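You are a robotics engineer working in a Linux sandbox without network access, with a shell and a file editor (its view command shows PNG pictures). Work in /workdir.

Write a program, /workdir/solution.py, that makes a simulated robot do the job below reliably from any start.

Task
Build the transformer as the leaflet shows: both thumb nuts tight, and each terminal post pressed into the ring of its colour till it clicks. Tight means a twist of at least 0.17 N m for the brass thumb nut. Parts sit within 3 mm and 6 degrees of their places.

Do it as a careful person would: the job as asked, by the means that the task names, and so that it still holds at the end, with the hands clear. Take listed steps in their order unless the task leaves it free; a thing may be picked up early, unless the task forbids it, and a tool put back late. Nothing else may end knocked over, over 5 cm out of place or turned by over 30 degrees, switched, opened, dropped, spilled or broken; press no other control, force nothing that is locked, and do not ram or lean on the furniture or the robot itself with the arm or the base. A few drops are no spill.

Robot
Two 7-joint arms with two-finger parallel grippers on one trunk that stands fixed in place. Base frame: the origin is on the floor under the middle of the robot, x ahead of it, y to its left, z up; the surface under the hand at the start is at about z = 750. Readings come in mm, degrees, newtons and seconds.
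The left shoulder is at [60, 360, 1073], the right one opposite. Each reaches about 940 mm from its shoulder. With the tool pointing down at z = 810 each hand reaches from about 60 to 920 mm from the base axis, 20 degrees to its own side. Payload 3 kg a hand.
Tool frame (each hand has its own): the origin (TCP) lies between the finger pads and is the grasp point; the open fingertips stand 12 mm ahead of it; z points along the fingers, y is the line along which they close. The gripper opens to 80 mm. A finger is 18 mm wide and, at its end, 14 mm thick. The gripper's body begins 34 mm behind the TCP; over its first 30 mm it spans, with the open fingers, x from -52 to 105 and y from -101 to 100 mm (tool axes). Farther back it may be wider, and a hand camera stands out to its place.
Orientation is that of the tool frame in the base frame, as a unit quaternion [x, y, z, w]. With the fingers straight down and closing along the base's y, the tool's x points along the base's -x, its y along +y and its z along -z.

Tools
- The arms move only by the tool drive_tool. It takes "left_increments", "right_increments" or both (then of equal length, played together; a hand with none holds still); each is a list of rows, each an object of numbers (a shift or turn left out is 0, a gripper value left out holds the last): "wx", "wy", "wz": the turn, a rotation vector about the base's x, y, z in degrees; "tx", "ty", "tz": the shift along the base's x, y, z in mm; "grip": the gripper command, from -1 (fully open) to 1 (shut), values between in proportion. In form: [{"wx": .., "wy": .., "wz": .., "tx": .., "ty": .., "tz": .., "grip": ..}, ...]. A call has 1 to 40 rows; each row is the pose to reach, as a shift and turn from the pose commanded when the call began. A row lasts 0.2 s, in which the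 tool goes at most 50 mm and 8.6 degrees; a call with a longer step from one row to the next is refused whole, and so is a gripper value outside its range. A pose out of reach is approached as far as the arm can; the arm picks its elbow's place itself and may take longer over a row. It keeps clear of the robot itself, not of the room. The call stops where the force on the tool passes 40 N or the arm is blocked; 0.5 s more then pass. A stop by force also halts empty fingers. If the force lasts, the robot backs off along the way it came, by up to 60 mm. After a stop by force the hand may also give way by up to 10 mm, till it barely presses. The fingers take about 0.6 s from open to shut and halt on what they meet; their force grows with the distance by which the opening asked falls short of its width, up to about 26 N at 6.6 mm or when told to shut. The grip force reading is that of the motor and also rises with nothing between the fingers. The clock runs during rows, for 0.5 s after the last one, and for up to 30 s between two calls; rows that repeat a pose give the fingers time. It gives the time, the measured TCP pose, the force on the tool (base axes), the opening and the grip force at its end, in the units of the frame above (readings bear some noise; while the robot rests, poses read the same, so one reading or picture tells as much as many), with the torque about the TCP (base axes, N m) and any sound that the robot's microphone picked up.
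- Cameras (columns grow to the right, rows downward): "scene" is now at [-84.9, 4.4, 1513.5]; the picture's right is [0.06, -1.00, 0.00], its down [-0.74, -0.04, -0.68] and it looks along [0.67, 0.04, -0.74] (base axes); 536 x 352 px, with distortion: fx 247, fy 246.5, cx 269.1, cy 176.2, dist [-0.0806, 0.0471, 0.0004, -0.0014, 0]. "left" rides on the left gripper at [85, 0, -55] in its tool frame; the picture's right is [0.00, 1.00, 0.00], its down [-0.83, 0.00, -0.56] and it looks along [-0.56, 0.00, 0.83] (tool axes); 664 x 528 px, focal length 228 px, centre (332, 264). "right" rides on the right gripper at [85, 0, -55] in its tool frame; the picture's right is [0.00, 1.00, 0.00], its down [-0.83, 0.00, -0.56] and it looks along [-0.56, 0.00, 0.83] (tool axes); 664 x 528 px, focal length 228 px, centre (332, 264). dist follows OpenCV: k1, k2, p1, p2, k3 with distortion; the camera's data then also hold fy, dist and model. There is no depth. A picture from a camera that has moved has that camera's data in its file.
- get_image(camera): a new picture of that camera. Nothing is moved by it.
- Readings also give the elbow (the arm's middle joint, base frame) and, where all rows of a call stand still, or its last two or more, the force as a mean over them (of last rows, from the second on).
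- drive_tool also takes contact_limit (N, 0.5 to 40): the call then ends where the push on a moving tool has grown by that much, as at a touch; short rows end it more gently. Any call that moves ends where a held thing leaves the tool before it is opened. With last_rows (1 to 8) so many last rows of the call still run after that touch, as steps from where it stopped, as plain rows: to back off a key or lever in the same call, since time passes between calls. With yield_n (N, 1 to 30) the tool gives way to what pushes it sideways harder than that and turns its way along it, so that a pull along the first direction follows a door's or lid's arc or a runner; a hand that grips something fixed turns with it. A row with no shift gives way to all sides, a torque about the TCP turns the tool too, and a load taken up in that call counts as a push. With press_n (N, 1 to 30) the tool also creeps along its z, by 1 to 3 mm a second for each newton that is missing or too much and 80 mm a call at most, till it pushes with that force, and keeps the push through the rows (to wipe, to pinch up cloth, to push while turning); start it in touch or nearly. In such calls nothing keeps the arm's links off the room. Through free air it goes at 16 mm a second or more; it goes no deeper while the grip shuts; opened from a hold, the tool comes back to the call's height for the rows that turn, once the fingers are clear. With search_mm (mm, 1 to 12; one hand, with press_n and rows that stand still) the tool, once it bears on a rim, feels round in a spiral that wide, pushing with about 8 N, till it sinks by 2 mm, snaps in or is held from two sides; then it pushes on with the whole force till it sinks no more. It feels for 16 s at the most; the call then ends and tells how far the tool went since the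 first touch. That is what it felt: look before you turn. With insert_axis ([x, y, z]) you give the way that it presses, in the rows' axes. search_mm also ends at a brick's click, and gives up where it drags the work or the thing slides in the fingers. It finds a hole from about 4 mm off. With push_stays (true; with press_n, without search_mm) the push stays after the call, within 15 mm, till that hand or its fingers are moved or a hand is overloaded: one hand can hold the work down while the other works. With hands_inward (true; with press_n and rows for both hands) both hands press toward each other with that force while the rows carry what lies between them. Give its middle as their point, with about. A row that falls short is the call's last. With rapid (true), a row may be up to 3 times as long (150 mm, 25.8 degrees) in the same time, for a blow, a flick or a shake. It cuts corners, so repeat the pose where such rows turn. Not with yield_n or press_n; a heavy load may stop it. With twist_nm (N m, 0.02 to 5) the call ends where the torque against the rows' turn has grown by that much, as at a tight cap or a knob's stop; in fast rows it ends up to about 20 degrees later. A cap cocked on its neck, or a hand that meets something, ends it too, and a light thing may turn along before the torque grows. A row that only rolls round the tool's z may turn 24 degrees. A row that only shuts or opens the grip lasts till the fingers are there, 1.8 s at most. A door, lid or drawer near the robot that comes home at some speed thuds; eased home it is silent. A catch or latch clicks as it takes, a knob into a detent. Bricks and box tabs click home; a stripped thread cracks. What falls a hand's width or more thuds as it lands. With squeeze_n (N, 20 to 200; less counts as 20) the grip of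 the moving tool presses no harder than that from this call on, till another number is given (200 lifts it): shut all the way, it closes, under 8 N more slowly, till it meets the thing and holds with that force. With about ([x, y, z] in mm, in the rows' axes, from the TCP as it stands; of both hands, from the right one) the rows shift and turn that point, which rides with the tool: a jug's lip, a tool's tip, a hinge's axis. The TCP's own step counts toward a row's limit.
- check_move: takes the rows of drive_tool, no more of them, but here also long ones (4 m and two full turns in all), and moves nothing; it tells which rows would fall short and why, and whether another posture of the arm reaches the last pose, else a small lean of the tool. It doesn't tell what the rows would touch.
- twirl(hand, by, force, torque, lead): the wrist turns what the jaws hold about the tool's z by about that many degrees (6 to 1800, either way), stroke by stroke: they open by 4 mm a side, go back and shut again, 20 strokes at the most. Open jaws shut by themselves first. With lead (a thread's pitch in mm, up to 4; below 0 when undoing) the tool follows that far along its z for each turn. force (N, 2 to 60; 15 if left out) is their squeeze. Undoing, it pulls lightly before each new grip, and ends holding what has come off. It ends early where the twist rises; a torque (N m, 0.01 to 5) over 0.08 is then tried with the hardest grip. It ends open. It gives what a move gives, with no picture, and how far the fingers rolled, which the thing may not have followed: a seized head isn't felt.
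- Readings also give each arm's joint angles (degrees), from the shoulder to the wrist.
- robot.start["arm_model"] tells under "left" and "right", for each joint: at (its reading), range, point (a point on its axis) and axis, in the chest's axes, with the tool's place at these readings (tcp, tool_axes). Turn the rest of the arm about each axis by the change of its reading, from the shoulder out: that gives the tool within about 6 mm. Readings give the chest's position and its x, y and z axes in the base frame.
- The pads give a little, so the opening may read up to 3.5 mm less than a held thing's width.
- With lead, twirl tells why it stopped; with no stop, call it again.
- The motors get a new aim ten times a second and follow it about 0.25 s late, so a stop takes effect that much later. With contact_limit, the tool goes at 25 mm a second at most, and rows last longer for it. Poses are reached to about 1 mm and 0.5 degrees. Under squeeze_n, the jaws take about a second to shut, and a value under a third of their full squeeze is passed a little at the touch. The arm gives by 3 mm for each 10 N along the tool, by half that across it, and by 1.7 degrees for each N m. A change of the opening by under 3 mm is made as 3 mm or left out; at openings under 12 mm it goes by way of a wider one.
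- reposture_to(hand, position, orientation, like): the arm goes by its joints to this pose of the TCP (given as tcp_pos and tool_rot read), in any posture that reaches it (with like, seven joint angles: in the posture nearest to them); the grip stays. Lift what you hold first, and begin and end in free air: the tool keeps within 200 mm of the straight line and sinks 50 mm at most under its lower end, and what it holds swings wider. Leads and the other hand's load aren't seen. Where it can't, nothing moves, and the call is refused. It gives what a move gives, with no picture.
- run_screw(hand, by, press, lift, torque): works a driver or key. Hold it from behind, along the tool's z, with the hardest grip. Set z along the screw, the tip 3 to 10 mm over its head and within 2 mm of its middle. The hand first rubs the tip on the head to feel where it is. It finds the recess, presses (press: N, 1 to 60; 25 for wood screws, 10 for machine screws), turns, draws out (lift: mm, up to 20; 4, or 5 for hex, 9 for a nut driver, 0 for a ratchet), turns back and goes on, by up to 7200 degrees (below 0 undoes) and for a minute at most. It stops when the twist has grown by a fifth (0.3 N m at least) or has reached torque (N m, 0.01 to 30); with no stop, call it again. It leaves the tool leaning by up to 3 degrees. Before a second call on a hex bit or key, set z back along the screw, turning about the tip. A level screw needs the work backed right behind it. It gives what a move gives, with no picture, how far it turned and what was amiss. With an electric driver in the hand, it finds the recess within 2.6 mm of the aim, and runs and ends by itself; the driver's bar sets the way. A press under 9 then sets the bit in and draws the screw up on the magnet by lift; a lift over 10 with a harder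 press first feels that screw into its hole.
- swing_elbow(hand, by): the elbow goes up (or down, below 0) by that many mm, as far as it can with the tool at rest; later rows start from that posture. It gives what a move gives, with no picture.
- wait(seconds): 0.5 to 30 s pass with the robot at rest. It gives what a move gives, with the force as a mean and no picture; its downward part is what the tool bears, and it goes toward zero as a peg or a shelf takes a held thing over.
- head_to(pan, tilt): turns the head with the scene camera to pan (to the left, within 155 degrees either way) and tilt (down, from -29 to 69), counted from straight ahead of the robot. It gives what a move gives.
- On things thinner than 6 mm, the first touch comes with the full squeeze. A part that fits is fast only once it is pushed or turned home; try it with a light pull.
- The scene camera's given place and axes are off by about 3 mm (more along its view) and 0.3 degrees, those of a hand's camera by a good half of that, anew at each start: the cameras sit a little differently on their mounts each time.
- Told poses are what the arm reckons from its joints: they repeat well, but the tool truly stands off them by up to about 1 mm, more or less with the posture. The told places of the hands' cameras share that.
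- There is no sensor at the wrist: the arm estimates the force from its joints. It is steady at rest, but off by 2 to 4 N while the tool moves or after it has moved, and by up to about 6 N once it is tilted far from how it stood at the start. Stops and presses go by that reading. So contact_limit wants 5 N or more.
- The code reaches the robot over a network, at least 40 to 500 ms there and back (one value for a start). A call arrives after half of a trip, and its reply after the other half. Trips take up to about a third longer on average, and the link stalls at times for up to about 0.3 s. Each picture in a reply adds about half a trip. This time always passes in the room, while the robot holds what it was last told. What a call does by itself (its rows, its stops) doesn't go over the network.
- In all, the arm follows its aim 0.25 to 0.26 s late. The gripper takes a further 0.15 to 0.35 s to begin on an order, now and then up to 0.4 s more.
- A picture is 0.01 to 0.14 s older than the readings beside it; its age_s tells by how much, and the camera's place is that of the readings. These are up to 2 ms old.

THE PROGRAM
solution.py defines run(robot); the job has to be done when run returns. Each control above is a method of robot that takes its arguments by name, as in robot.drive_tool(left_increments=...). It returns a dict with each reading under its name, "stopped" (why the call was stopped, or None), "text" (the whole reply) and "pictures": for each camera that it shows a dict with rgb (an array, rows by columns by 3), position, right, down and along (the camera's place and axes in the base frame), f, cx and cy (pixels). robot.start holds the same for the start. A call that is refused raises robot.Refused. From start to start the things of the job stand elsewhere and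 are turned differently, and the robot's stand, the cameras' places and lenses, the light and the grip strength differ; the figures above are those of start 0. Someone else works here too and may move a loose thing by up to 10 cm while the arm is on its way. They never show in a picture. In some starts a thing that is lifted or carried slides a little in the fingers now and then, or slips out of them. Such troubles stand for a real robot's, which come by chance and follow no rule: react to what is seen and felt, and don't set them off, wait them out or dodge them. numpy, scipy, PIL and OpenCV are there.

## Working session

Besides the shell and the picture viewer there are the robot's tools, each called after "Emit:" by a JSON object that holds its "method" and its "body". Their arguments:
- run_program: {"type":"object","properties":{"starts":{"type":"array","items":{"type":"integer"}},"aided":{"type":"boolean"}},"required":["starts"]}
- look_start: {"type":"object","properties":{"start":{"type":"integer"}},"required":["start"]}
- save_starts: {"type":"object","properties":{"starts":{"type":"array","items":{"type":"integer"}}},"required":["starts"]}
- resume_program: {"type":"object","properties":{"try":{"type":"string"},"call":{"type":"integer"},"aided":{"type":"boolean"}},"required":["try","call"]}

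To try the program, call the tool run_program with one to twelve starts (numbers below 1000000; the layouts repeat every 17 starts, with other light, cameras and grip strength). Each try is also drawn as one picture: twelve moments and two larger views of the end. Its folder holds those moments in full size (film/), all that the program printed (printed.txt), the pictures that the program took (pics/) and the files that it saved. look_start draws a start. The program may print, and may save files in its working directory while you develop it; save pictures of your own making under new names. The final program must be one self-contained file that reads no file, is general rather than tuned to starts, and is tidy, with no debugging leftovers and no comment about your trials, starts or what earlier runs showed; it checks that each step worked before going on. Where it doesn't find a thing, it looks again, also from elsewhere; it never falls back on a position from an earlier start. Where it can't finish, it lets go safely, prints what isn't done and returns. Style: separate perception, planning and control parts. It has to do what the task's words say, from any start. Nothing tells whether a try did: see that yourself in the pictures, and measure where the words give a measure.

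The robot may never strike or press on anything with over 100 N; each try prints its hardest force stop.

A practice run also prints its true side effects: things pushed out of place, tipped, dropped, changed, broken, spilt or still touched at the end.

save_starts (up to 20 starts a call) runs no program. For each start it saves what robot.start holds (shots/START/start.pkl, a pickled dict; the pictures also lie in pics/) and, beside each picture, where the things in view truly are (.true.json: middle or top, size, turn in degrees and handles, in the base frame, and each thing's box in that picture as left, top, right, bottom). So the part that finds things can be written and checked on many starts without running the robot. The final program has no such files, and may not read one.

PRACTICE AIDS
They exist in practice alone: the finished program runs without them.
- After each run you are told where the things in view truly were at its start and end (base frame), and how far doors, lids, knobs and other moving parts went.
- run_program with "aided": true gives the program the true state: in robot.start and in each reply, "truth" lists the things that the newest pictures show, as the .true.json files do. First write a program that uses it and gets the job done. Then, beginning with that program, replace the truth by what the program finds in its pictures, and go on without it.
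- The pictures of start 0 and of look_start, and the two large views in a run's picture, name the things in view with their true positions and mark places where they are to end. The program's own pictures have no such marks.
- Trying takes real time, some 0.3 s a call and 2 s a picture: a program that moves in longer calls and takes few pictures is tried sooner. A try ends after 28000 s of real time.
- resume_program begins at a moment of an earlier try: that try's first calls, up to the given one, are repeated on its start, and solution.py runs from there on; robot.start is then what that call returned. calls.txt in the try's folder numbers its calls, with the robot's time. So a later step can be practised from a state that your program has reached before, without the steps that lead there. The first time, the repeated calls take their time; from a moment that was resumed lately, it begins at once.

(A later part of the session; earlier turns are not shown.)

Emit:
{"method": "run_program", "body": {"starts": [1772,1773,1774,1775,1776,1777,1778,1779,1780,1781,1782,1783]}}

```text
start 1772: the program ran to its end; ended at 1484 s after 616 calls; force stops 0; side effects: none; picture: runs/046_start1772/film.png
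truly, at the start (base frame, mm): transformer core middle [748.0, 20.0, 820.0], turned -90.0 degrees; green spacer middle [708.0, 179.0, 755.0], turned 31.0 degrees; green spacer middle [648.0, 333.0, 755.0], turned -24.0 degrees; bare copper coil middle [708.0, 255.0, 762.0], turned 1.0 degrees; bare copper coil middle [720.0, 420.0, 762.0], turned -165.0 degrees; green spacer middle [526.0, 217.0, 755.0], turned 58.0 degrees; green spacer middle [767.0, 341.0, 755.0], turned 71.0 degrees; taped coil middle [555.0, 335.0, 760.0], turned -91.0 degrees; taped coil middle [872.0, 251.0, 760.0], turned 145.0 degrees; core yoke middle [873.0, 45.0, 758.0], turned -74.0 degrees; porcelain sleeve middle [941.0, -348.0, 757.0], turned 164.0 degrees; porcelain sleeve middle [522.0, 68.0, 757.0], turned 53.0 degrees; terminal board middle [828.0, -183.0, 766.0], turned -94.0 degrees; brass thumb nut middle [655.0, -41.0, 757.0], turned 92.0 degrees; brass thumb nut middle [773.0, -386.0, 757.0], turned -136.0 degrees; green terminal post middle [634.0, 89.0, 757.0], turned 48.0 degrees
truly, at the end (base frame, mm): transformer core middle [748.0, 20.0, 820.0], turned -90.0 degrees; green spacer middle [749.0, 55.0, 817.0], turned 0.0 degrees; green spacer middle [749.0, -15.0, 817.0], turned 90.0 degrees; bare copper coil middle [748.0, -15.0, 800.0], turned 90.0 degrees; bare copper coil middle [749.0, 55.0, 800.0], turned 180.0 degrees; green spacer middle [749.0, -14.0, 783.0], turned 90.0 degrees; green spacer middle [748.0, 56.0, 783.0], turned 0.0 degrees; taped coil middle [748.0, 55.0, 832.0], turned 180.0 degrees; taped coil middle [748.0, -14.0, 832.0], turned 90.0 degrees; core yoke middle [749.0, 21.0, 853.0], turned -90.0 degrees; porcelain sleeve middle [749.0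, -55.0, 868.0], turned -1.0 degrees; terminal board middle [749.0, 21.0, 879.0], turned -90.0 degrees; brass thumb nut middle [748.0, 96.0, 890.0], turned -17.0 degrees; brass thumb nut middle [748.0, -56.0, 890.0], turned -21.0 degrees; green terminal post middle [749.0, -1.0, 888.0], turned -126.0 degrees; black terminal post middle [749.0, 65.0, 888.0], turned -117.0 degrees
The transformer is built: both nuts are tight and all five posts have clicked home.

start 1773: the program ran to its end; ended at 1410 s after 626 calls; force stops 0; side effects: none; picture: runs/046_start1773/film.png
truly, at the start (base frame, mm): transformer core middle [693.0, -35.0, 820.0], turned 95.0 degrees; green spacer middle [569.0, 68.0, 755.0], turned 23.0 degrees; green spacer middle [606.0, 299.0, 755.0], turned -148.0 degrees; bare copper coil middle [716.0, 115.0, 762.0], turned -95.0 degrees; bare copper coil middle [684.0, 282.0, 762.0], turned -92.0 degrees; green spacer middle [639.0, 202.0, 755.0], turned 39.0 degrees; green spacer middle [780.0, 250.0, 755.0], turned 50.0 degrees; taped coil middle [800.0, 353.0, 760.0], turned -51.0 degrees; taped coil middle [793.0, -3.0, 760.0], turned 91.0 degrees; core yoke middle [485.0, -16.0, 758.0], turned 90.0 degrees; porcelain sleeve middle [630.0, -271.0, 757.0], turned 133.0 degrees; porcelain sleeve middle [806.0, -137.0, 757.0], turned -60.0 degrees; terminal board middle [789.0, -261.0, 766.0], turned -93.0 degrees; brass thumb nut middle [753.0, -430.0, 757.0], turned -77.0 degrees; brass thumb nut middle [544.0, -295.0, 757.0], turned -115.0 degrees; green terminal post middle [607.0, -359.0, 757.0], turned 82.0 degrees
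truly, at the end (base frame, mm): transformer core middle [596.0, 23.0, 820.0], turned 100.0 degrees; green spacer middle [603.0, -12.0, 783.0], turned 100.0 degrees; green spacer middle [603.0, -11.0, 817.0], turned -80.0 degrees; bare copper coil middle [591.0, 57.0, 800.0], turned -80.0 degrees; bare copper coil middle [603.0, -12.0, 800.0], turned -80.0 degrees; green spacer middle [590.0, 57.0, 817.0], turned -80.0 degrees; green spacer middle [591.0, 57.0, 783.0], turned 100.0 degrees; taped coil middle [590.0, 57.0, 832.0], turned 7.0 degrees; taped coil middle [602.0, -11.0, 832.0], turned 9.0 degrees; core yoke middle [596.0, 22.0, 853.0], turned 100.0 degrees; porcelain sleeve middle [610.0, -52.0, 868.0], turned -54.0 degrees; terminal board middle [596.0, 22.0, 879.0], turned -79.0 degrees; brass thumb nut middle [583.0, 97.0, 890.0], turned 79.0 degrees; brass thumb nut middle [609.0, -52.0, 890.0], turned -116.0 degrees; green terminal post middle [600.0, 1.0, 888.0], turned -51.0 degrees; black terminal post middle [588.0, 66.0, 888.0], turned -35.0 degrees
The transformer is built: both nuts are tight and all five posts have clicked home.

start 1774: the program ran to its end; ended at 1690 s after 641 calls; force stops 0; side effects: none; picture: runs/046_start1774/film.png
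truly, at the start (base frame, mm): transformer core middle [656.0, -142.0, 820.0], turned -89.0 degrees; green spacer middle [432.0, -55.0, 755.0], turned -94.0 degrees; green spacer middle [437.0, 70.0, 755.0], turned 139.0 degrees; bare copper coil middle [682.0, 22.0, 762.0], turned -94.0 degrees; bare copper coil middle [474.0, 252.0, 762.0], turned 156.0 degrees; green spacer middle [593.0, 127.0, 755.0], turned -38.0 degrees; green spacer middle [685.0, 99.0, 755.0], turned 57.0 degrees; taped coil middle [806.0, 171.0, 760.0], turned 138.0 degrees; taped coil middle [555.0, -62.0, 760.0], turned -81.0 degrees; core yoke middle [767.0, -81.0, 758.0], turned -78.0 degrees; porcelain sleeve middle [912.0, -364.0, 757.0], turned -83.0 degrees; porcelain sleeve middle [484.0, -132.0, 757.0], turned 139.0 degrees; terminal board middle [737.0, -351.0, 766.0], turned -79.0 degrees; brass thumb nut middle [429.0, -212.0, 757.0], turned -115.0 degrees; brass thumb nut middle [713.0, -552.0, 757.0], turned -132.0 degrees; green terminal post middle [656.0, -533.0, 757.0], turned 95.0 degrees
truly, at the end (base frame, mm): transformer core middle [655.0, -142.0, 820.0], turned -90.0 degrees; green spacer middle [655.0, -107.0, 817.0], turned -180.0 degrees; green spacer middle [654.0, -177.0, 817.0], turned -90.0 degrees; bare copper coil middle [654.0, -107.0, 800.0], turned -90.0 degrees; bare copper coil middle [655.0, -177.0, 800.0], turned -180.0 degrees; green spacer middle [655.0, -177.0, 783.0], turned -90.0 degrees; green spacer middle [655.0, -107.0, 783.0], turned 90.0 degrees; taped coil middle [655.0, -177.0, 832.0], turned -180.0 degrees; taped coil middle [654.0, -107.0, 832.0], turned -180.0 degrees; core yoke middle [655.0, -142.0, 853.0], turned -90.0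 degrees; porcelain sleeve middle [655.0, -218.0, 868.0], turned 108.0 degrees; terminal board middle [655.0, -142.0, 879.0], turned -90.0 degrees; brass thumb nut middle [655.0, -218.0, 890.0], turned -11.0 degrees; brass thumb nut middle [655.0, -66.0, 890.0], turned -96.0 degrees; green terminal post middle [655.0, -164.0, 888.0], turned -50.0 degrees; black terminal post middle [655.0, -98.0, 888.0], turned 74.0 degrees
The transformer is built: both nuts are tight and all five posts have clicked home.

start 1775: the program ran to its end; ended at 1496 s after 536 calls; force stops 0; side effects: none; picture: runs/046_start1775/film.png
truly, at the start (base frame, mm): transformer core middle [666.0, -68.0, 820.0], turned -101.0 degrees; green spacer middle [539.0, 204.0, 755.0], turned -65.0 degrees; green spacer middle [485.0, 90.0, 755.0], turned -67.0 degrees; bare copper coil middle [442.0, 188.0, 762.0], turned -15.0 degrees; bare copper coil middle [669.0, 287.0, 762.0], turned -167.0 degrees; green spacer middle [504.0, -135.0, 755.0], turned 174.0 degrees; green spacer middle [550.0, -43.0, 755.0], turned -117.0 degrees; taped coil middle [748.0, 273.0, 760.0], turned 26.0 degrees; taped coil middle [700.0, 116.0, 760.0], turned -167.0 degrees; core yoke middle [762.0, -64.0, 758.0], turned -90.0 degrees; porcelain sleeve middle [434.0, -376.0, 757.0], turned 129.0 degrees; porcelain sleeve middle [415.0, -330.0, 757.0], turned 3.0 degrees; terminal board middle [728.0, -330.0, 766.0], turned -90.0 degrees; brass thumb nut middle [595.0, -266.0, 757.0], turned 48.0 degrees; brass thumb nut middle [803.0, -345.0, 757.0], turned -37.0 degrees; green terminal post middle [754.0, -446.0, 757.0], turned -166.0 degrees
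truly, at the end (base frame, mm): transformer core middle [666.0, -68.0, 820.0], turned -100.0 degrees; green spacer middle [660.0, -102.0, 817.0], turned -10.0 degrees; green spacer middle [660.0, -102.0, 783.0], turned -100.0 degrees; bare copper coil middle [660.0, -102.0, 800.0], turned 80.0 degrees; bare copper coil middle [672.0, -34.0, 800.0], turned 79.0 degrees; green spacer middle [672.0, -34.0, 783.0], turned -10.0 degrees; green spacer middle [673.0, -34.0, 817.0], turned 170.0 degrees; taped coil middle [672.0, -34.0, 832.0], turned -100.0 degrees; taped coil middle [660.0, -103.0, 832.0], turned -100.0 degrees; core yoke middle [666.0, -68.0, 853.0], turned -100.0 degrees; porcelain sleeve middle [653.0, -143.0, 868.0], turned 10.0 degrees; terminal board middle [666.0, -68.0, 879.0], turned -100.0 degrees; brass thumb nut middle [652.0, -143.0, 890.0], turned 46.0 degrees; brass thumb nut middle [679.0, 7.0, 890.0], turned 75.0 degrees; green terminal post middle [663.0, -90.0, 888.0], turned -71.0 degrees; black terminal post middle [674.0, -25.0, 888.0], turned 81.0 degrees
The transformer is built: both nuts are tight and all five posts have clicked home.

start 1776: the program ran to its end; ended at 1371 s after 639 calls; force stops 0; side effects: none; picture: runs/046_start1776/film.png
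truly, at the start (base frame, mm): transformer core middle [648.0, 47.0, 820.0], turned -91.0 degrees; green spacer middle [645.0, 278.0, 755.0], turned -121.0 degrees; green spacer middle [464.0, 350.0, 755.0], turned 102.0 degrees; bare copper coil middle [768.0, 264.0, 762.0], turned 138.0 degrees; bare copper coil middle [679.0, 402.0, 762.0], turned 127.0 degrees; green spacer middle [532.0, 177.0, 755.0], turned -109.0 degrees; green spacer middle [522.0, 13.0, 755.0], turned 95.0 degrees; taped coil middle [587.0, 437.0, 760.0], turned 98.0 degrees; taped coil middle [406.0, 188.0, 760.0], turned -6.0 degrees; core yoke middle [741.0, 110.0, 758.0], turned -89.0 degrees; porcelain sleeve middle [604.0, -119.0, 757.0], turned -172.0 degrees; porcelain sleeve middle [591.0, -206.0, 757.0], turned -5.0 degrees; terminal board middle [712.0, -234.0, 766.0], turned -88.0 degrees; brass thumb nut middle [709.0, -100.0, 757.0], turned 159.0 degrees; brass thumb nut middle [605.0, -375.0, 757.0], turned -92.0 degrees; green terminal post middle [451.0, 17.0, 757.0], turned 36.0 degrees
truly, at the end (base frame, mm): transformer core middle [648.0, 47.0, 820.0], turned -91.0 degrees; green spacer middle [649.0, 82.0, 783.0], turned -91.0 degrees; green spacer middle [647.0, 12.0, 817.0], turned 179.0 degrees; bare copper coil middle [649.0, 82.0, 800.0], turned 89.0 degrees; bare copper coil middle [647.0, 13.0, 800.0], turned 179.0 degrees; green spacer middle [647.0, 12.0, 783.0], turned 179.0 degrees; green spacer middle [648.0, 82.0, 817.0], turned -1.0 degrees; taped coil middle [649.0, 82.0, 832.0], turned -91.0 degrees; taped coil middle [647.0, 13.0, 832.0], turned 89.0 degrees; core yoke middle [648.0, 47.0, 853.0], turned 89.0 degrees; porcelain sleeve middle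 [647.0, -28.0, 868.0], turned 68.0 degrees; terminal board middle [648.0, 47.0, 879.0], turned -91.0 degrees; brass thumb nut middle [649.0, 123.0, 890.0], turned 75.0 degrees; brass thumb nut middle [646.0, -29.0, 890.0], turned -41.0 degrees; green terminal post middle [647.0, 25.0, 888.0], turned -75.0 degrees; black terminal post middle [648.0, 91.0, 888.0], turned 74.0 degrees
The transformer is built: both nuts are tight and all five posts have clicked home.

start 1777: the program ran to its end; ended at 1565 s after 595 calls; force stops 0; side effects: none; picture: runs/046_start1777/film.png
truly, at the start (base frame, mm): transformer core middle [646.0, -30.0, 820.0], turned -89.0 degrees; green spacer middle [451.0, -42.0, 755.0], turned 37.0 degrees; green spacer middle [460.0, 145.0, 755.0], turned 104.0 degrees; bare copper coil middle [645.0, 176.0, 762.0], turned 80.0 degrees; bare copper coil middle [626.0, 319.0, 762.0], turned 63.0 degrees; green spacer middle [548.0, -25.0, 755.0], turned 179.0 degrees; green spacer middle [710.0, 276.0, 755.0], turned -1.0 degrees; taped coil middle [793.0, 279.0, 760.0], turned -179.0 degrees; taped coil middle [745.0, 114.0, 760.0], turned 169.0 degrees; core yoke middle [784.0, -29.0, 758.0], turned -89.0 degrees; porcelain sleeve middle [575.0, -185.0, 757.0], turned 59.0 degrees; porcelain sleeve middle [459.0, -304.0, 757.0], turned 174.0 degrees; terminal board middle [721.0, -286.0, 766.0], turned -90.0 degrees; brass thumb nut middle [845.0, -279.0, 757.0], turned -19.0 degrees; brass thumb nut middle [797.0, -205.0, 757.0], turned 44.0 degrees; green terminal post middle [550.0, -299.0, 757.0], turned 142.0 degrees
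truly, at the end (base frame, mm): transformer core middle [646.0, -30.0, 820.0], turned -89.0 degrees; green spacer middle [646.0, 5.0, 817.0], turned 91.0 degrees; green spacer middle [646.0, -65.0, 783.0], turned -179.0 degrees; bare copper coil middle [645.0, 6.0, 800.0], turned 0.0 degrees; bare copper coil middle [647.0, -65.0, 800.0], turned 91.0 degrees; green spacer middle [647.0, -64.0, 817.0], turned -89.0 degrees; green spacer middle [646.0, 5.0, 783.0], turned -89.0 degrees; taped coil middle [646.0, -65.0, 832.0], turned -89.0 degrees; taped coil middle [645.0, 5.0, 832.0], turned 91.0 degrees; core yoke middle [646.0, -29.0, 853.0], turned -89.0 degrees; porcelain sleeve middle [648.0, -105.0, 868.0], turned -112.0 degrees; terminal board middle [646.0, -30.0, 879.0], turned -89.0 degrees; brass thumb nut middle [647.0, -106.0, 890.0], turned 28.0 degrees; brass thumb nut middle [645.0, 46.0, 890.0], turned 82.0 degrees; green terminal post middle [647.0, -52.0, 888.0], turned -58.0 degrees; blue terminal post middle [647.0, -74.0, 888.0], turned -61.0 degrees
The transformer is built: both nuts are tight and all five posts have clicked home.

start 1778: the program ran to its end; ended at 1852 s after 824 calls; force stops 0; side effects: none; picture: runs/046_start1778/film.png
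truly, at the start (base frame, mm): transformer core middle [703.0, 6.0, 820.0], turned -86.0 degrees; green spacer middle [503.0, 73.0, 755.0], turned 56.0 degrees; green spacer middle [559.0, 191.0, 755.0], turned 107.0 degrees; bare copper coil middle [684.0, 360.0, 762.0], turned -129.0 degrees; bare copper coil middle [894.0, 278.0, 762.0], turned 27.0 degrees; green spacer middle [665.0, 146.0, 755.0], turned -180.0 degrees; green spacer middle [436.0, 198.0, 755.0], turned 155.0 degrees; taped coil middle [647.0, 238.0, 760.0], turned -141.0 degrees; taped coil middle [786.0, 182.0, 760.0], turned -144.0 degrees; core yoke middle [828.0, 4.0, 758.0], turned -99.0 degrees; porcelain sleeve middle [586.0, 5.0, 757.0], turned -91.0 degrees; porcelain sleeve middle [571.0, -133.0, 757.0], turned 61.0 degrees; terminal board middle [806.0, -281.0, 766.0], turned -98.0 degrees; brass thumb nut middle [549.0, -54.0, 757.0], turned -168.0 degrees; brass thumb nut middle [777.0, -451.0, 757.0], turned 28.0 degrees; green terminal post middle [502.0, -11.0, 757.0], turned -19.0 degrees
truly, at the end (base frame, mm): transformer core middle [702.0, 6.0, 820.0], turned -86.0 degrees; green spacer middle [700.0, 41.0, 783.0], turned 94.0 degrees; green spacer middle [705.0, -28.0, 783.0], turned 94.0 degrees; bare copper coil middle [700.0, 42.0, 800.0], turned -86.0 degrees; bare copper coil middle [705.0, -29.0, 800.0], turned -176.0 degrees; green spacer middle [704.0, -28.0, 817.0], turned -176.0 degrees; green spacer middle [700.0, 41.0, 817.0], turned -176.0 degrees; taped coil middle [704.0, -29.0, 832.0], turned -176.0 degrees; taped coil middle [700.0, 42.0, 832.0], turned -176.0 degrees; core yoke middle [702.0, 6.0, 853.0], turned -86.0 degrees; porcelain sleeve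 middle [708.0, -69.0, 868.0], turned -16.0 degrees; terminal board middle [703.0, 7.0, 879.0], turned -86.0 degrees; brass thumb nut middle [697.0, 82.0, 890.0], turned 15.0 degrees; brass thumb nut middle [707.0, -69.0, 890.0], turned 152.0 degrees; green terminal post middle [704.0, -15.0, 888.0], turned -23.0 degrees; blue terminal post middle [706.0, -37.0, 888.0], turned -69.0 degrees
The transformer is built: both nuts are tight and all five posts have clicked home.

start 1779: the program ran to its end; ended at 1137 s after 523 calls; force stops 0; side effects: none; picture: runs/046_start1779/film.png
truly, at the start (base frame, mm): transformer core middle [704.0, -123.0, 820.0], turned -102.0 degrees; green spacer middle [653.0, 287.0, 755.0], turned -136.0 degrees; green spacer middle [533.0, 179.0, 755.0], turned 54.0 degrees; bare copper coil middle [568.0, -167.0, 762.0], turned -177.0 degrees; bare copper coil middle [524.0, 58.0, 762.0], turned 27.0 degrees; green spacer middle [634.0, 105.0, 755.0], turned -140.0 degrees; green spacer middle [615.0, 199.0, 755.0], turned 102.0 degrees; taped coil middle [752.0, 191.0, 760.0], turned -170.0 degrees; taped coil middle [770.0, 62.0, 760.0], turned 133.0 degrees; core yoke middle [494.0, -38.0, 758.0], turned 15.0 degrees; porcelain sleeve middle [588.0, -347.0, 757.0], turned -31.0 degrees; porcelain sleeve middle [759.0, -570.0, 757.0], turned 173.0 degrees; terminal board middle [728.0, -380.0, 766.0], turned -90.0 degrees; brass thumb nut middle [797.0, -289.0, 757.0], turned 27.0 degrees; brass thumb nut middle [559.0, -498.0, 757.0], turned -67.0 degrees; green terminal post middle [680.0, -365.0, 757.0], turned 85.0 degrees
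truly, at the end (base frame, mm): transformer core middle [704.0, -123.0, 820.0], turned -102.0 degrees; green spacer middle [712.0, -89.0, 817.0], turned 78.0 degrees; green spacer middle [697.0, -157.0, 783.0], turned -12.0 degrees; bare copper coil middle [712.0, -89.0, 800.0], turned 78.0 degrees; bare copper coil middle [697.0, -158.0, 800.0], turned 78.0 degrees; green spacer middle [712.0, -89.0, 783.0], turned 78.0 degrees; green spacer middle [697.0, -158.0, 817.0], turned 168.0 degrees; taped coil middle [712.0, -89.0, 832.0], turned 78.0 degrees; taped coil middle [697.0, -158.0, 832.0], turned 168.0 degrees; core yoke middle [705.0, -124.0, 853.0], turned 78.0 degrees; porcelain sleeve middle [688.0, -197.0, 868.0], turned 31.0 degrees; terminal board middle [704.0, -123.0, 879.0], turned -102.0 degrees; brass thumb nut middle [720.0, -49.0, 890.0], turned 15.0 degrees; brass thumb nut middle [688.0, -197.0, 890.0], turned 70.0 degrees; green terminal post middle [700.0, -145.0, 888.0], turned -56.0 degrees; black terminal post middle [714.0, -80.0, 888.0], turned -55.0 degrees
The transformer is built: both nuts are tight and all five posts have clicked home.

start 1780: the program ran to its end; ended at 1378 s after 588 calls; force stops 0; side effects: none; picture: runs/046_start1780/film.png
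truly, at the start (base frame, mm): transformer core middle [652.0, -147.0, 820.0], turned -82.0 degrees; green spacer middle [446.0, 77.0, 755.0], turned -76.0 degrees; green spacer middle [464.0, 215.0, 755.0], turned 60.0 degrees; bare copper coil middle [532.0, 43.0, 762.0], turned -122.0 degrees; bare copper coil middle [673.0, 271.0, 762.0], turned -169.0 degrees; green spacer middle [791.0, 198.0, 755.0], turned 67.0 degrees; green spacer middle [679.0, 6.0, 755.0], turned 82.0 degrees; taped coil middle [582.0, 261.0, 760.0], turned -78.0 degrees; taped coil middle [624.0, 147.0, 760.0], turned -40.0 degrees; core yoke middle [750.0, -132.0, 758.0], turned -97.0 degrees; porcelain sleeve middle [517.0, -258.0, 757.0], turned 175.0 degrees; porcelain sleeve middle [504.0, -94.0, 757.0], turned 27.0 degrees; terminal board middle [725.0, -378.0, 766.0], turned -87.0 degrees; brass thumb nut middle [797.0, -289.0, 757.0], turned -57.0 degrees; brass thumb nut middle [532.0, -408.0, 757.0], turned -66.0 degrees; green terminal post middle [799.0, -399.0, 757.0], turned -160.0 degrees
truly, at the end (base frame, mm): transformer core middle [651.0, -147.0, 820.0], turned -83.0 degrees; green spacer middle [655.0, -181.0, 783.0], turned 7.0 degrees; green spacer middle [656.0, -181.0, 817.0], turned -173.0 degrees; bare copper coil middle [656.0, -182.0, 800.0], turned -173.0 degrees; bare copper coil middle [646.0, -112.0, 800.0], turned 97.0 degrees; green spacer middle [647.0, -112.0, 783.0], turned 97.0 degrees; green spacer middle [647.0, -113.0, 817.0], turned 97.0 degrees; taped coil middle [656.0, -181.0, 832.0], turned 7.0 degrees; taped coil middle [647.0, -112.0, 832.0], turned -173.0 degrees; core yoke middle [651.0, -146.0, 853.0], turned 97.0 degrees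; porcelain sleeve middle [661.0, -222.0, 868.0], turned -119.0 degrees; porcelain sleeve middle [642.0, -72.0, 868.0], turned -71.0 degrees; terminal board middle [652.0, -146.0, 879.0], turned -83.0 degrees; brass thumb nut middle [642.0, -71.0, 890.0], turned -90.0 degrees; brass thumb nut middle [661.0, -222.0, 890.0], turned 57.0 degrees; green terminal post middle [654.0, -168.0, 888.0], turned -84.0 degrees
The transformer is built: both nuts are tight and all five posts have clicked home.

start 1781: the program ran to its end; ended at 1446 s after 650 calls; force stops 0; side effects: none; picture: runs/046_start1781/film.png
truly, at the start (base frame, mm): transformer core middle [689.0, 19.0, 820.0], turned -93.0 degrees; green spacer middle [534.0, 13.0, 755.0], turned -176.0 degrees; green spacer middle [812.0, 287.0, 755.0], turned -111.0 degrees; bare copper coil middle [626.0, 222.0, 762.0], turned -97.0 degrees; bare copper coil middle [811.0, 425.0, 762.0], turned 164.0 degrees; green spacer middle [590.0, 109.0, 755.0], turned -14.0 degrees; green spacer middle [793.0, 189.0, 755.0], turned 90.0 degrees; taped coil middle [660.0, 394.0, 760.0], turned 85.0 degrees; taped coil middle [510.0, 188.0, 760.0], turned 84.0 degrees; core yoke middle [789.0, 9.0, 758.0], turned -87.0 degrees; porcelain sleeve middle [606.0, -18.0, 757.0], turned -177.0 degrees; porcelain sleeve middle [837.0, -194.0, 757.0], turned -72.0 degrees; terminal board middle [760.0, -207.0, 766.0], turned -89.0 degrees; brass thumb nut middle [548.0, -128.0, 757.0], turned 165.0 degrees; brass thumb nut middle [482.0, -82.0, 757.0], turned 92.0 degrees; green terminal post middle [647.0, 154.0, 757.0], turned 169.0 degrees
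truly, at the end (base frame, mm): transformer core middle [688.0, 19.0, 820.0], turned -94.0 degrees; green spacer middle [686.0, -16.0, 817.0], turned -94.0 degrees; green spacer middle [690.0, 53.0, 817.0], turned 177.0 degrees; bare copper coil middle [685.0, -16.0, 800.0], turned -4.0 degrees; bare copper coil middle [690.0, 54.0, 800.0], turned 177.0 degrees; green spacer middle [687.0, -16.0, 783.0], turned 86.0 degrees; green spacer middle [691.0, 53.0, 783.0], turned -4.0 degrees; taped coil middle [691.0, 53.0, 832.0], turned -4.0 degrees; taped coil middle [686.0, -16.0, 832.0], turned -4.0 degrees; core yoke middle [688.0, 19.0, 853.0], turned -94.0 degrees; porcelain sleeve middle [684.0, -57.0, 868.0], turned -18.0 degrees; terminal board middle [689.0, 18.0, 879.0], turned -93.0 degrees; brass thumb nut middle [693.0, 95.0, 890.0], turned -98.0 degrees; brass thumb nut middle [683.0, -57.0, 890.0], turned 144.0 degrees; green terminal post middle [687.0, -4.0, 888.0], turned -62.0 degrees; black terminal post middle [691.0, 62.0, 888.0], turned 73.0 degrees
The transformer is built: both nuts are tight and all five posts have clicked home.

start 1782: the program ran to its end; ended at 1378 s after 559 calls; force stops 0; side effects: none; picture: runs/046_start1782/film.png
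truly, at the start (base frame, mm): transformer core middle [533.0, 55.0, 820.0], turned -138.0 degrees; green spacer middle [727.0, -27.0, 755.0], turned 136.0 degrees; green spacer middle [716.0, 175.0, 755.0], turned 84.0 degrees; bare copper coil middle [688.0, 96.0, 762.0], turned 46.0 degrees; bare copper coil middle [460.0, 274.0, 762.0], turned 33.0 degrees; green spacer middle [569.0, 423.0, 755.0], turned 39.0 degrees; green spacer middle [827.0, 215.0, 755.0], turned 25.0 degrees; taped coil middle [618.0, 253.0, 760.0], turned 70.0 degrees; taped coil middle [783.0, 315.0, 760.0], turned -99.0 degrees; core yoke middle [809.0, 41.0, 758.0], turned -94.0 degrees; porcelain sleeve middle [687.0, -96.0, 757.0], turned 72.0 degrees; porcelain sleeve middle [606.0, -358.0, 757.0], turned 110.0 degrees; terminal board middle [813.0, -246.0, 766.0], turned -89.0 degrees; brass thumb nut middle [746.0, -383.0, 757.0], turned 10.0 degrees; brass thumb nut middle [419.0, -315.0, 757.0], turned 57.0 degrees; green terminal post middle [560.0, -147.0, 757.0], turned 3.0 degrees
truly, at the end (base frame, mm): transformer core middle [533.0, 55.0, 820.0], turned -139.0 degrees; green spacer middle [507.0, 32.0, 783.0], turned 131.0 degrees; green spacer middle [560.0, 78.0, 783.0], turned 41.0 degrees; bare copper coil middle [559.0, 78.0, 800.0], turned -139.0 degrees; bare copper coil middle [507.0, 32.0, 800.0], turned 132.0 degrees; green spacer middle [559.0, 78.0, 817.0], turned -139.0 degrees; green spacer middle [508.0, 32.0, 817.0], turned 41.0 degrees; taped coil middle [507.0, 32.0, 832.0], turned 131.0 degrees; taped coil middle [560.0, 78.0, 832.0], turned -139.0 degrees; core yoke middle [534.0, 55.0, 853.0], turned -139.0 degrees; terminal board middle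 [534.0, 55.0, 879.0], turned -139.0 degrees; brass thumb nut middle [590.0, 105.0, 890.0], turned 111.0 degrees; brass thumb nut middle [476.0, 5.0, 890.0], turned -23.0 degrees; green terminal post middle [517.0, 40.0, 888.0], turned -95.0 degrees; black terminal post middle [567.0, 84.0, 888.0], turned 1.0 degrees; blue terminal post middle [501.0, 26.0, 888.0], turned -139.0 degrees
The transformer is built: both nuts are tight and all five posts have clicked home.

start 1783: the program ran to its end; ended at 1323 s after 492 calls; force stops 0; side effects: none; picture: runs/046_start1783/film.png
truly, at the start (base frame, mm): transformer core middle [648.0, -130.0, 820.0], turned -90.0 degrees; green spacer middle [483.0, -268.0, 755.0], turned 73.0 degrees; green spacer middle [786.0, 140.0, 755.0], turned 153.0 degrees; bare copper coil middle [561.0, 20.0, 762.0], turned -104.0 degrees; bare copper coil middle [680.0, 261.0, 762.0], turned 60.0 degrees; green spacer middle [479.0, 95.0, 755.0], turned 39.0 degrees; green spacer middle [767.0, 55.0, 755.0], turned 81.0 degrees; taped coil middle [694.0, 25.0, 760.0], turned -1.0 degrees; taped coil middle [686.0, 109.0, 760.0], turned 176.0 degrees; core yoke middle [763.0, -122.0, 758.0], turned -93.0 degrees; porcelain sleeve middle [519.0, -355.0, 757.0], turned -140.0 degrees; porcelain sleeve middle [586.0, -535.0, 757.0], turned 74.0 degrees; terminal board middle [734.0, -380.0, 766.0], turned -101.0 degrees; brass thumb nut middle [543.0, -550.0, 757.0], turned 102.0 degrees; brass thumb nut middle [771.0, -252.0, 757.0], turned 81.0 degrees; green terminal post middle [530.0, -113.0, 757.0], turned -159.0 degrees
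truly, at the end (base frame, mm): transformer core middle [648.0, -130.0, 820.0], turned -90.0 degrees; green spacer middle [648.0, -164.0, 817.0], turned 90.0 degrees; green spacer middle [648.0, -95.0, 783.0], turned 180.0 degrees; bare copper coil middle [647.0, -165.0, 800.0], turned 0.0 degrees; bare copper coil middle [649.0, -95.0, 800.0], turned 0.0 degrees; green spacer middle [648.0, -164.0, 783.0], turned 90.0 degrees; green spacer middle [648.0, -95.0, 817.0], turned 0.0 degrees; taped coil middle [649.0, -95.0, 832.0], turned 0.0 degrees; taped coil middle [648.0, -165.0, 832.0], turned -90.0 degrees; core yoke middle [649.0, -129.0, 853.0], turned -90.0 degrees; porcelain sleeve middle [648.0, -205.0, 868.0], turned -81.0 degrees; porcelain sleeve middle [649.0, -54.0, 868.0], turned 152.0 degrees; terminal board middle [649.0, -130.0, 879.0], turned -90.0 degrees; brass thumb nut middle [648.0, -206.0, 890.0], turned -126.0 degrees; brass thumb nut middle [648.0, -54.0, 890.0], turned 30.0 degrees; green terminal post middle [648.0, -152.0, 888.0], turned -58.0 degrees
The transformer is built: both nuts are tight and all five posts have clicked home.
```

```bash
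cd /workdir && cat ev; for r in runs/046_*; do echo "== $r"; grep -E "TROUBLE|DRAG|core False|perched|TILTED" $r/log.txt | cut -c1-170; done
```

```text
#!/bin/bash
# ev run : the eventful lines of a log
grep -E -A${2:-0} "STRESS|TROUBLE|perched|TILTED|SURVEY|OFF|False|STOP.*(40 N|left the|blocked)|rest[12]" runs/$1/log.txt | grep -v "^--" | sed -e 's/TROUBLE the held thing left the tool//' -e 's/  */ /g' | grep -v '^$' | cut -c1-170 | uniq
== runs/046_start1772
DRAG to [793.6 173.4 750. ] 106.1
== runs/046_start1773
TROUBLE the right arm was stopped: stopped in row 8 (right hand): the held thing left the tool; the commanded pose is now the measured one
DRAG to [585.9  60.5 822. ] 95.3
TROUBLE the left arm was stopped: stopped in row 7 (left hand): the held thing left the tool; the commanded pose is now the measured one
== runs/046_start1774
TROUBLE the right arm was stopped: stopped in row 15 (right hand): the held thing left the tool; the commanded pose is now the measured one
TROUBLE the right arm was stopped: stopped in row 5 (right hand): the held thing left the tool; the commanded pose is now the measured one
TROUBLE the right arm has no clear way
== runs/046_start1775
TROUBLE the left arm was stopped: stopped in row 9 (left hand): the held thing left the tool; the commanded pose is now the measured one
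DRAG to [735.4  81.  750. ] 99.4
== runs/046_start1776
TROUBLE the right arm has no clear way
TROUBLE the right arm has no clear way
== runs/046_start1777
DRAG to [744.2 160.2 750. ] 101.4
TROUBLE the right arm was stopped: stopped in row 4 (right hand): the held thing left the tool; the commanded pose is now the measured one
== runs/046_start1778
DRAG to [797.9 144.1 750. ] 98.8
TROUBLE the yoke goes on at one end only
TROUBLE the yoke goes on at one end only
TROUBLE the yoke goes on at one end only
TROUBLE the yoke goes on at one end only
TROUBLE the yoke goes on at one end only
TROUBLE the yoke goes on at one end only
== runs/046_start1779
TROUBLE the yoke goes on at one end only
== runs/046_start1780
TROUBLE the right arm was stopped: stopped in row 15 (right hand): the held thing left the tool; the commanded pose is now the measured one
== runs/046_start1781
TROUBLE the right hand met something 14 mm short of its aim
TROUBLE the right arm has no clear way
TROUBLE the right arm has no clear way
== runs/046_start1782
== runs/046_start1783
DRAG to [777.4 118.5 750. ] 86.6
```

View /workdir/runs/046_start1773/film.png

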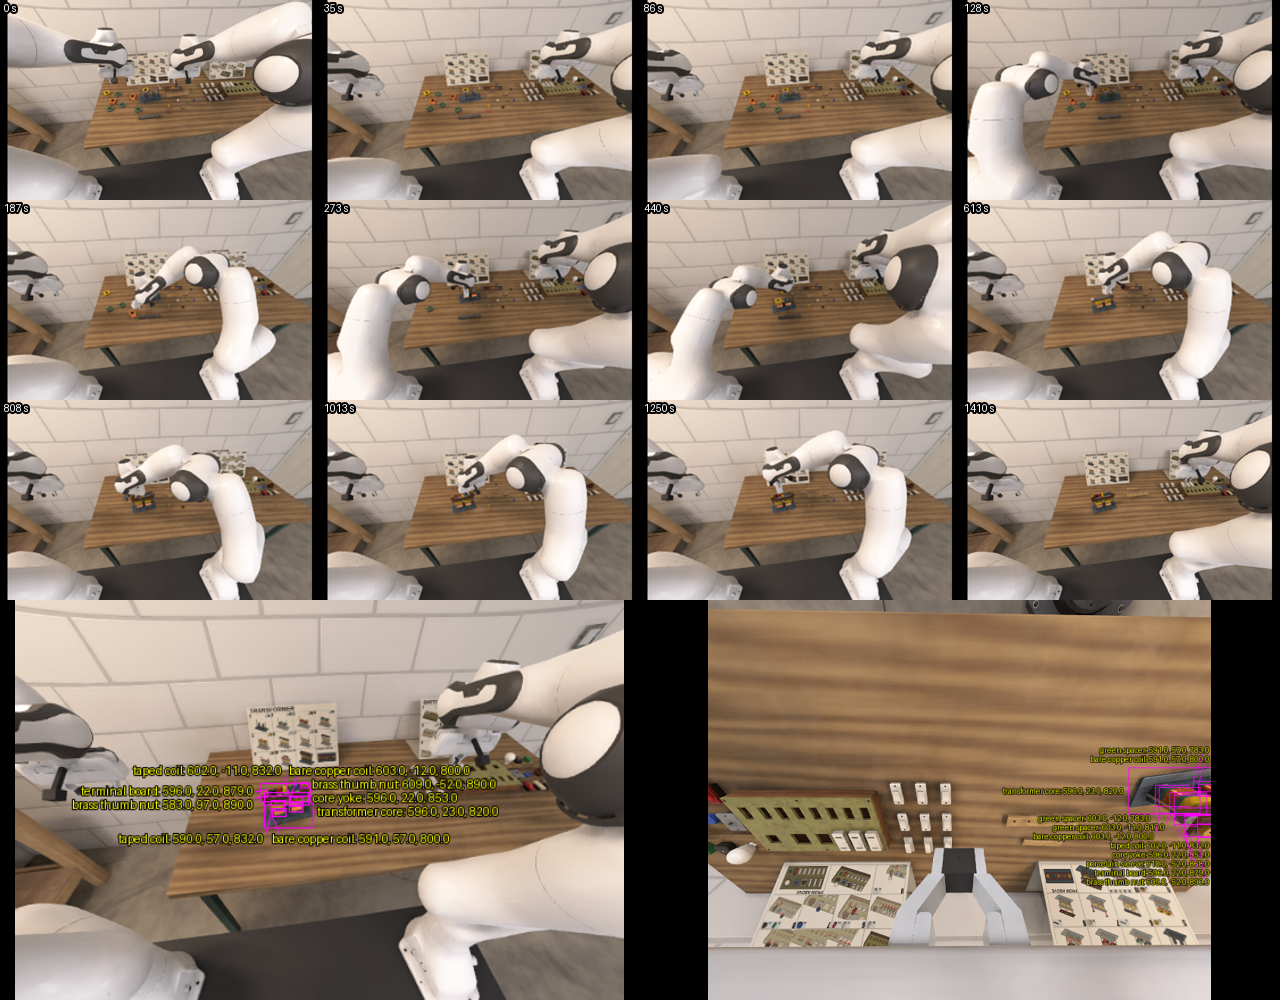

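```bash
cd /workdir && n=$(grep -n "ADVANCE.*the yoke" runs/046_start1778/log.txt | head -1 | cut -d: -f1); m=$(grep -n "ADVANCE.*sleeve" runs/046_start1778/log.txt | head -1 | cut -d: -f1); sed -n "${n},${m}p" runs/046_start1778/log.txt | grep -E "TAKE|OVER|hold|core|height|swing|TROUBLE|DOWN|DRAG|search|follow yoke" | cut -c1-190 | head -90
```

```text
TAKE left yoke [826.1   3.9 750. ] 80.7 TOUCH 79
 follow yoke 117 True q0.98 [827.6   3.7 750. ] 80.8 rest0
DRAG to [797.9 144.1 750. ] 98.8
 follow yoke 117 True q0.84 [784.1 197.7 750. ] 81.7 rest0
TAKE left yoke [784.1 197.7 750. ] 81.7 yaw0 l0.0 s0.0 r0.0 a0 g7 
 follow yoke 117 True q0.82 [774.6 136.8 750. ] 81.8 rest0
TAKE left yoke [774.6 136.8 750. ] 81.8 yaw0 l0.0 s0.0 r0.0 a0 g7 
 follow yoke 117 True q0.91 [775.5 143.9 750. ] 81.8 rest0
TAKE left yoke [775.5 143.9 750. ] 81.8 yaw0 l0.0 s0.0 r0.0 a0 g7 
 follow yoke 117 True q0.90 [775.4 144.3 750. ] 81.8 rest0
OVER x0 yaw180
 hold q0.73 [ 0.7  0.  15.8] d[0.1 0.  1.5] [ 0. -0. -0.]
 core True q0.62 [701.1   6.7 750. ] -86.6
 height 135.6 (seat 95.0 entry 141.0)
 height 135.6 (seat 95.0 entry 141.0)
 swing 4.3 q0.68
TROUBLE the yoke goes on at one end only
DOWN [615. 225. 750.] -150.0
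 follow yoke 117 True q0.86 [614.1 223.5 750. ] -149.5 rest0
TAKE left yoke [614.1 223.5 750. ] -149.5 yaw0 l0.0 s0.0 r0.0 a0 g7 
 follow yoke 117 True q0.86 [616.  224.7 750. ] -149.5 rest0
OVER x0 yaw180
 hold q0.76 [-0.5 -0.  16. ] d[ 0.1 -0.   1.5] [ 0.  0. -0.]
 core True q0.69 [701.3   5.4 750. ] -86.5
 height 135.7 (seat 95.0 entry 141.0)
 height 135.7 (seat 95.0 entry 141.0)
 swing 3.8 q0.60
TROUBLE the yoke goes on at one end only
DOWN [615. 225. 750.] -150.0
 follow yoke 117 True q0.93 [616.2 224.9 750. ] -149.5 rest0
TAKE left yoke [616.2 224.9 750. ] -149.5 yaw0 l0.0 s0.0 r0.0 a0 g7 
 follow yoke 117 True q0.90 [616.4 224.9 750. ] -149.5 rest0
OVER x0 yaw180
 hold q0.78 [-0.3 -0.1 16.2] d[-0.3 -0.1  1.9] [ 0.  0. -0.]
 core True q0.71 [701.1   6.1 750. ] -86.2
 height 135.4 (seat 95.0 entry 141.0)
 height 135.4 (seat 95.0 entry 141.0)
 swing 4.6 q0.63
TROUBLE the yoke goes on at one end only
DOWN [615. 225. 750.] -150.0
 follow yoke 117 True q0.88 [615.  224.3 750. ] -149.5 rest0
TAKE left yoke [615.  224.3 750. ] -149.5 yaw0 l0.0 s0.0 r0.0 a0 g7 
 follow yoke 117 True q0.87 [614.8 224.3 750. ] -149.5 rest0
OVER x0 yaw180
 hold q0.72 [ 0.3  0.  15.2] d[0.1 0.  1. ] [-0.  -0.  -0.1]
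 core True q0.74 [701.3   6.  750. ] -86.4
 height 135.6 (seat 95.0 entry 141.0)
 height 135.6 (seat 95.0 entry 141.0)
 swing 2.0 q0.61
TROUBLE the yoke goes on at one end only
DOWN [615. 225. 750.] -150.0
 follow yoke 117 True q0.91 [615.4 225.  750. ] -149.7 rest0
TAKE left yoke [615.4 225.  750. ] -149.7 yaw0 l0.0 s0.0 r0.0 a0 g7 
 follow yoke 117 True q0.92 [615.2 224.8 750. ] -149.6 rest0
OVER x0 yaw180
 hold q0.73 [-0.   0.  15.4] d[0.  0.  1.2] [-0.   0.  -0.1]
 core True q0.77 [701.4   5.8 750. ] -86.4
 height 135.3 (seat 95.0 entry 141.0)
 height 135.3 (seat 95.0 entry 141.0)
 swing 4.1 q0.62
TROUBLE the yoke goes on at one end only
DOWN [615. 225. 750.] -150.0
 follow yoke 117 True q0.87 [613.4 222.8 750. ] -149.5 rest0
TAKE right yoke [613.4 222.8 750. ] -149.5 yaw0 l0.0 s0.0 r0.0 a10 g7 
 follow yoke 117 True q0.92 [616.3 225.1 750. ] -149.6 rest0
OVER x0 yaw0
 hold q0.69 [-9.3 -0.2 16.8] d[ 0.1 -0.2  1.8] [ 0.  -0.   0.1]
 core True q0.77 [702.7   6.9 750. ] -86.7
 height 135.1 (seat 95.0 entry 141.0)
 height 135.1 (seat 95.0 entry 141.0)
 swing 2.2 q0.58
TROUBLE the yoke goes on at one end only
DOWN [515. 125. 750.] 0.0
  #431 t738 r swing_elbow {'by': 200} [524.9 125.9 795.2] F [-0.2 -1.3 -4.1] op 22.0 J 29 45 19 97 -21 42 -121 
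 follow yoke 117 True q0.94 [515.8 124.6 750. ] -0.2 rest0
TAKE right yoke [515.8 124.6 750. ] -0.2 yaw180 l0.0 s0.0 r0.0 a0 g7 
 follow yoke 117 True q0.95 [516.9 125.  750. ] -0.0 rest0
OVER x0 yaw180
 hold q0.74 [ 0.2 -0.2 14.8] d[ 0.2 -0.2  1.2] [ 0.  -0.   0.3]
 core True q0.73 [702.6   6.9 750. ] -86.6
 height 136.1 (seat 95.0 entry 141.0)
 height 136.1 (seat 95.0 entry 141.0)
 swing 0.4 q0.65
 height 136.1 (seat 95.0 entry 141.0)
 height 94.8 (seat 95.0 entry 141.0)
 height 94.8 (seat 95.0 entry 141.0)
```

```bash
cd /workdir && for r in runs/03[4-9]_* runs/04*; do [ -f $r/log.txt ] && c=$(grep -c -E "one end only|does not go on|sticks" $r/log.txt) && [ $c -gt 0 ] && echo "$r $c: $(grep -E 'one end only|does not go on|sticks' $r/log.txt | sed 's/TROUBLE the //' | sort | uniq -c | tr '\n' ';' | tr -s ' ')"; done; echo; cat runs/04[4-6]_*/log.txt | grep TROUBLE | sed -e 's/[0-9]\+/N/g' -e 's/left\|right/S/g' | cut -c1-110 | sort | uniq -c | sort -rn; ls -d runs/04[4-6]_* | wc -l
```

```text
runs/034_start1724 1:  1 board goes on at one end only;
runs/046_start1778 6:  6 yoke goes on at one end only;
runs/046_start1779 1:  1 yoke goes on at one end only;

     17 TROUBLE the S arm was stopped: stopped in row N (S hand): the held thing S the tool; the commanded pose is now
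     15 TROUBLE there is no way to get at a yoke
     11 TROUBLE the S arm has no clear way
      7 TROUBLE the yoke goes on at one end only
      1 TROUBLE there is no way to get at a yellow post
      1 TROUBLE the taped coil is not where it was
      1 TROUBLE the nut does not find its rod
      1 TROUBLE the board would not slide: stopped in row N (S hand): the force on the tool passed its limit at N N (t
      1 TROUBLE the S hand met something N mm short of its aim
32
```

```bash
cd /workdir && grep -E "^ core|^ADVANCE" runs/046_start1778/log.txt | cut -c1-70 | uniq | awk '/ADVANCE/{a=$5" "$6" "$7; next}{print a, $0}' | cut -c1-80 | sed -n '1,32p'; grep -n -B9 -A3 "one end only" runs/046_start1778/log.txt | grep -E "settled|contact_limit|swing" | cut -c1-150; grep -B14 -A3 "14 mm short" runs/046_start1781/log.txt | cut -c1-200
```

```text
  core True q0.82 [701.5   5.9 750. ] -86.3
  core True q0.82 [701.6   5.9 750. ] -86.3
  core True q0.83 [701.5   5.9 750. ] -86.3
left spacer at  core True q0.80 [701.5   5.7 750. ] -86.4
left spacer at  core True q0.70 [701.5   6.7 750. ] -86.5
right spacer at  core True q0.72 [702.6   7.2 750. ] -86.6
right spacer at  core True q0.64 [703.    3.5 750. ] -86.5
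right spacer at  core True q0.70 [702.6   7.1 750. ] -86.4
right spacer at  core True q0.69 [702.7   7.4 750. ] -86.5
left copper coil  core True q0.83 [701.4   5.9 750. ] -86.5
left copper coil  core True q0.69 [701.8   6.1 750. ] -86.5
right copper coil  core True q0.71 [702.8   6.9 750. ] -86.6
right copper coil  core True q0.67 [703.2   3.6 750. ] -86.6
right copper coil  core True q0.69 [702.9   7.2 750. ] -86.5
left spacer at  core True q0.83 [701.3   5.5 750. ] -86.9
left spacer at  core True q0.72 [701.9   5.8 750. ] -86.4
right spacer at  core True q0.72 [702.6   7.  750. ] -86.5
right spacer at  core True q0.61 [702.7   7.2 750. ] -86.6
left taped coil  core True q0.84 [701.    5.6 750. ] -86.8
left taped coil  core True q0.71 [701.6   6.  750. ] -86.5
right taped coil  core True q0.72 [702.7   6.8 750. ] -86.6
right taped coil  core True q0.58 [702.8   7.3 750. ] -86.5
yoke    core True q0.62 [701.1   6.7 750. ] -86.6
yoke    core True q0.69 [701.3   5.4 750. ] -86.5
yoke    core True q0.71 [701.1   6.1 750. ] -86.2
yoke    core True q0.74 [701.3   6.  750. ] -86.4
yoke    core True q0.77 [701.4   5.8 750. ] -86.4
yoke    core True q0.77 [702.7   6.9 750. ] -86.7
yoke    core True q0.73 [702.6   6.9 750. ] -86.6
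left sleeve at  core True q0.77 [701.6   5.5 750. ] -86.7
right sleeve at  core True q0.69 [702.9   7.5 750. ] -86.3
board    core True q0.62 [702.3   7.2 750. ] -85.9
399-  #275 t490 l 2r {'contact_limit': 14.0} [702.1   6.5 911. ] F [ 0.  -0.1 -4.7] op 22.0 J 20 43 12 79 -9 58 -53 
400- settled err [-0.   0.1  0.2] off [ 0.2  0.7 -0.1]
401-  #276 t492 l 7r {'contact_limit': 14.0} [702.8   6.3 901.4] F [-0.6  0.6 -4. ] op 22.0 J 20 44 12 79 -9 58 -53 
405- swing 4.3 q0.68
443-  #305 t536 l 2r {'contact_limit': 14.0} [701.9   6.7 911.2] F [-0.9 -0.6 -4.6] op 22.0 J 20 43 12 80 -9 58 -53 
444- settled err [ 0.1 -0.2  0.2] off [-0.4  0.6  0.1]
445-  #306 t538 l 7r {'contact_limit': 14.0} [701.9   6.6 901.7] F [-1.2  0.  -3.4] op 22.0 J 20 44 12 80 -9 57 -53 
449- swing 3.8 q0.60
483-  #331 t577 l 3r {'contact_limit': 14.0} [701.5   6.3 910.9] F [-1.9  0.8 -5.3] op 22.0 J 20 43 12 79 -10 58 -52 
484- settled err [-0.1 -0.3 -0.3] off [0. 0. 0.]
485-  #332 t579 l 7r {'contact_limit': 14.0} [701.3   6.  901.6] F [-2.3 -0.1 -4.5] op 22.0 J 20 44 12 80 -10 57 -52 
489- swing 4.6 q0.63
523-  #357 t619 l 3r {'contact_limit': 14.0} [701.7   5.8 910.4] F [ 0.2 -0.2 -4.3] op 22.0 J 20 43 12 79 -9 58 -53 
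524- settled err [ 0.3 -0.1  0.2] off [0. 0. 0.]
525-  #358 t621 l 7r {'contact_limit': 14.0} [701.7   5.5 900.8] F [ 0.2  0.7 -4.5] op 22.0 J 20 44 12 79 -9 57 -53 
529- swing 2.0 q0.61
569-  #389 t667 l 2r {'contact_limit': 14.0} [701.6   6.3 910.2] F [-1.3 -1.8 -4.1] op 22.0 J 19 43 12 80 -9 58 -53 
570- settled err [ 0.2  0.2 -0.2] off [-0.3  0.8  0. ]
571-  #390 t669 l 7r {'contact_limit': 14.0} [701.    6.2 900.7] F [-3.1 -0.8 -4.3] op 22.0 J 20 44 12 80 -10 57 -53 
575- swing 4.1 q0.62
616-  #423 t724 r 2r {'contact_limit': 14.0} [702.6  -3.1 911.8] F [-0.1 -2.2 -2.7] op 22.0 J -1 53 44 76 -38 66 -46 
617- settled err [ 0.2 -0.2  0. ] off [-0.1 -0.5 -0.4]
618-  #424 t726 r 7r {'contact_limit': 14.0} [702.4  -2.6 902. ] F [-0.1 -1.2 -3.8] op 22.0 J -1 53 44 76 -38 65 -46 
622- swing 2.2 q0.58
  #420 t1057 l 22r  [654.3 -23.7 914.9] F [-0.6  0.5  1.9] op 79.9 J 26 38 8 87 -6 56 1 
  #421 t1059 l 6r  [647.7 -16.7 960.1] F [-0.8  0.6  0.4] op 79.9 J 31 32 2 89 -1 59 34 
  #422 image left
 core True q0.83 [687.4  18.1 750. ] -93.4
 rings ['black', 'red', 'yellow', 'green', 'blue']
ADVANCE after #422 the black post
  #424 t1066 l 30r  [ 469.7  519.8 1070.1] F [-0.6  0.4  1.4] op 79.9 J -2 -19 -18 138 -7 60 -16 
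TAKE right black post [ 556.3 -369.5  750. ] 173.8 yaw180 l-50.0 s0.0 r0.0 a0.0 g7.0 
  #426 t1072 r 23r  [ 550.7 -375.2  797.1] F [-1.4 -0.6 -1.7] op 28.6 J -14 22 12 140 -158 31 -14 
  #427 t1074 r 2r  [ 553.6 -369.   821. ] F [ 0.6  0.3 -1.9] op 28.6 J -48 24 42 142 -164 32 -28 
  #428 image right
 follow black post 50 True q0.89 [ 555.2 -370.3  750. ] 177.0 rest0
  #429 t1076 r 2r  [ 552.8 -369.9  796.7] F [ 0.4  0.3 -1.2] op 28.6 J -73 48 59 143 -164 40 -56 
  #430 t1077 r 6r {'contact_limit': 14.0} [ 553.2 -369.9  779.6] F [-0.6  0.9 -1.1] op 28.6 J -87 72 62 144 -164 48 -82 
TROUBLE the right hand met something 14 mm short of its aim
CLEAR [ 553.2 -369.9  779.6]
  #431 t1078 r 1r  [ 553.5 -370.2  792.6] F [-0.1 -0.9 -0.5] op 28.6 J -88 71 64 144 -162 47 -82 
  #432 t1079 r 1r  [ 553.5 -370.1  792.5] F [-0.3 -0.9 -0.5] op 28.6 J -88 71 64 144 -162 47 -82 
```

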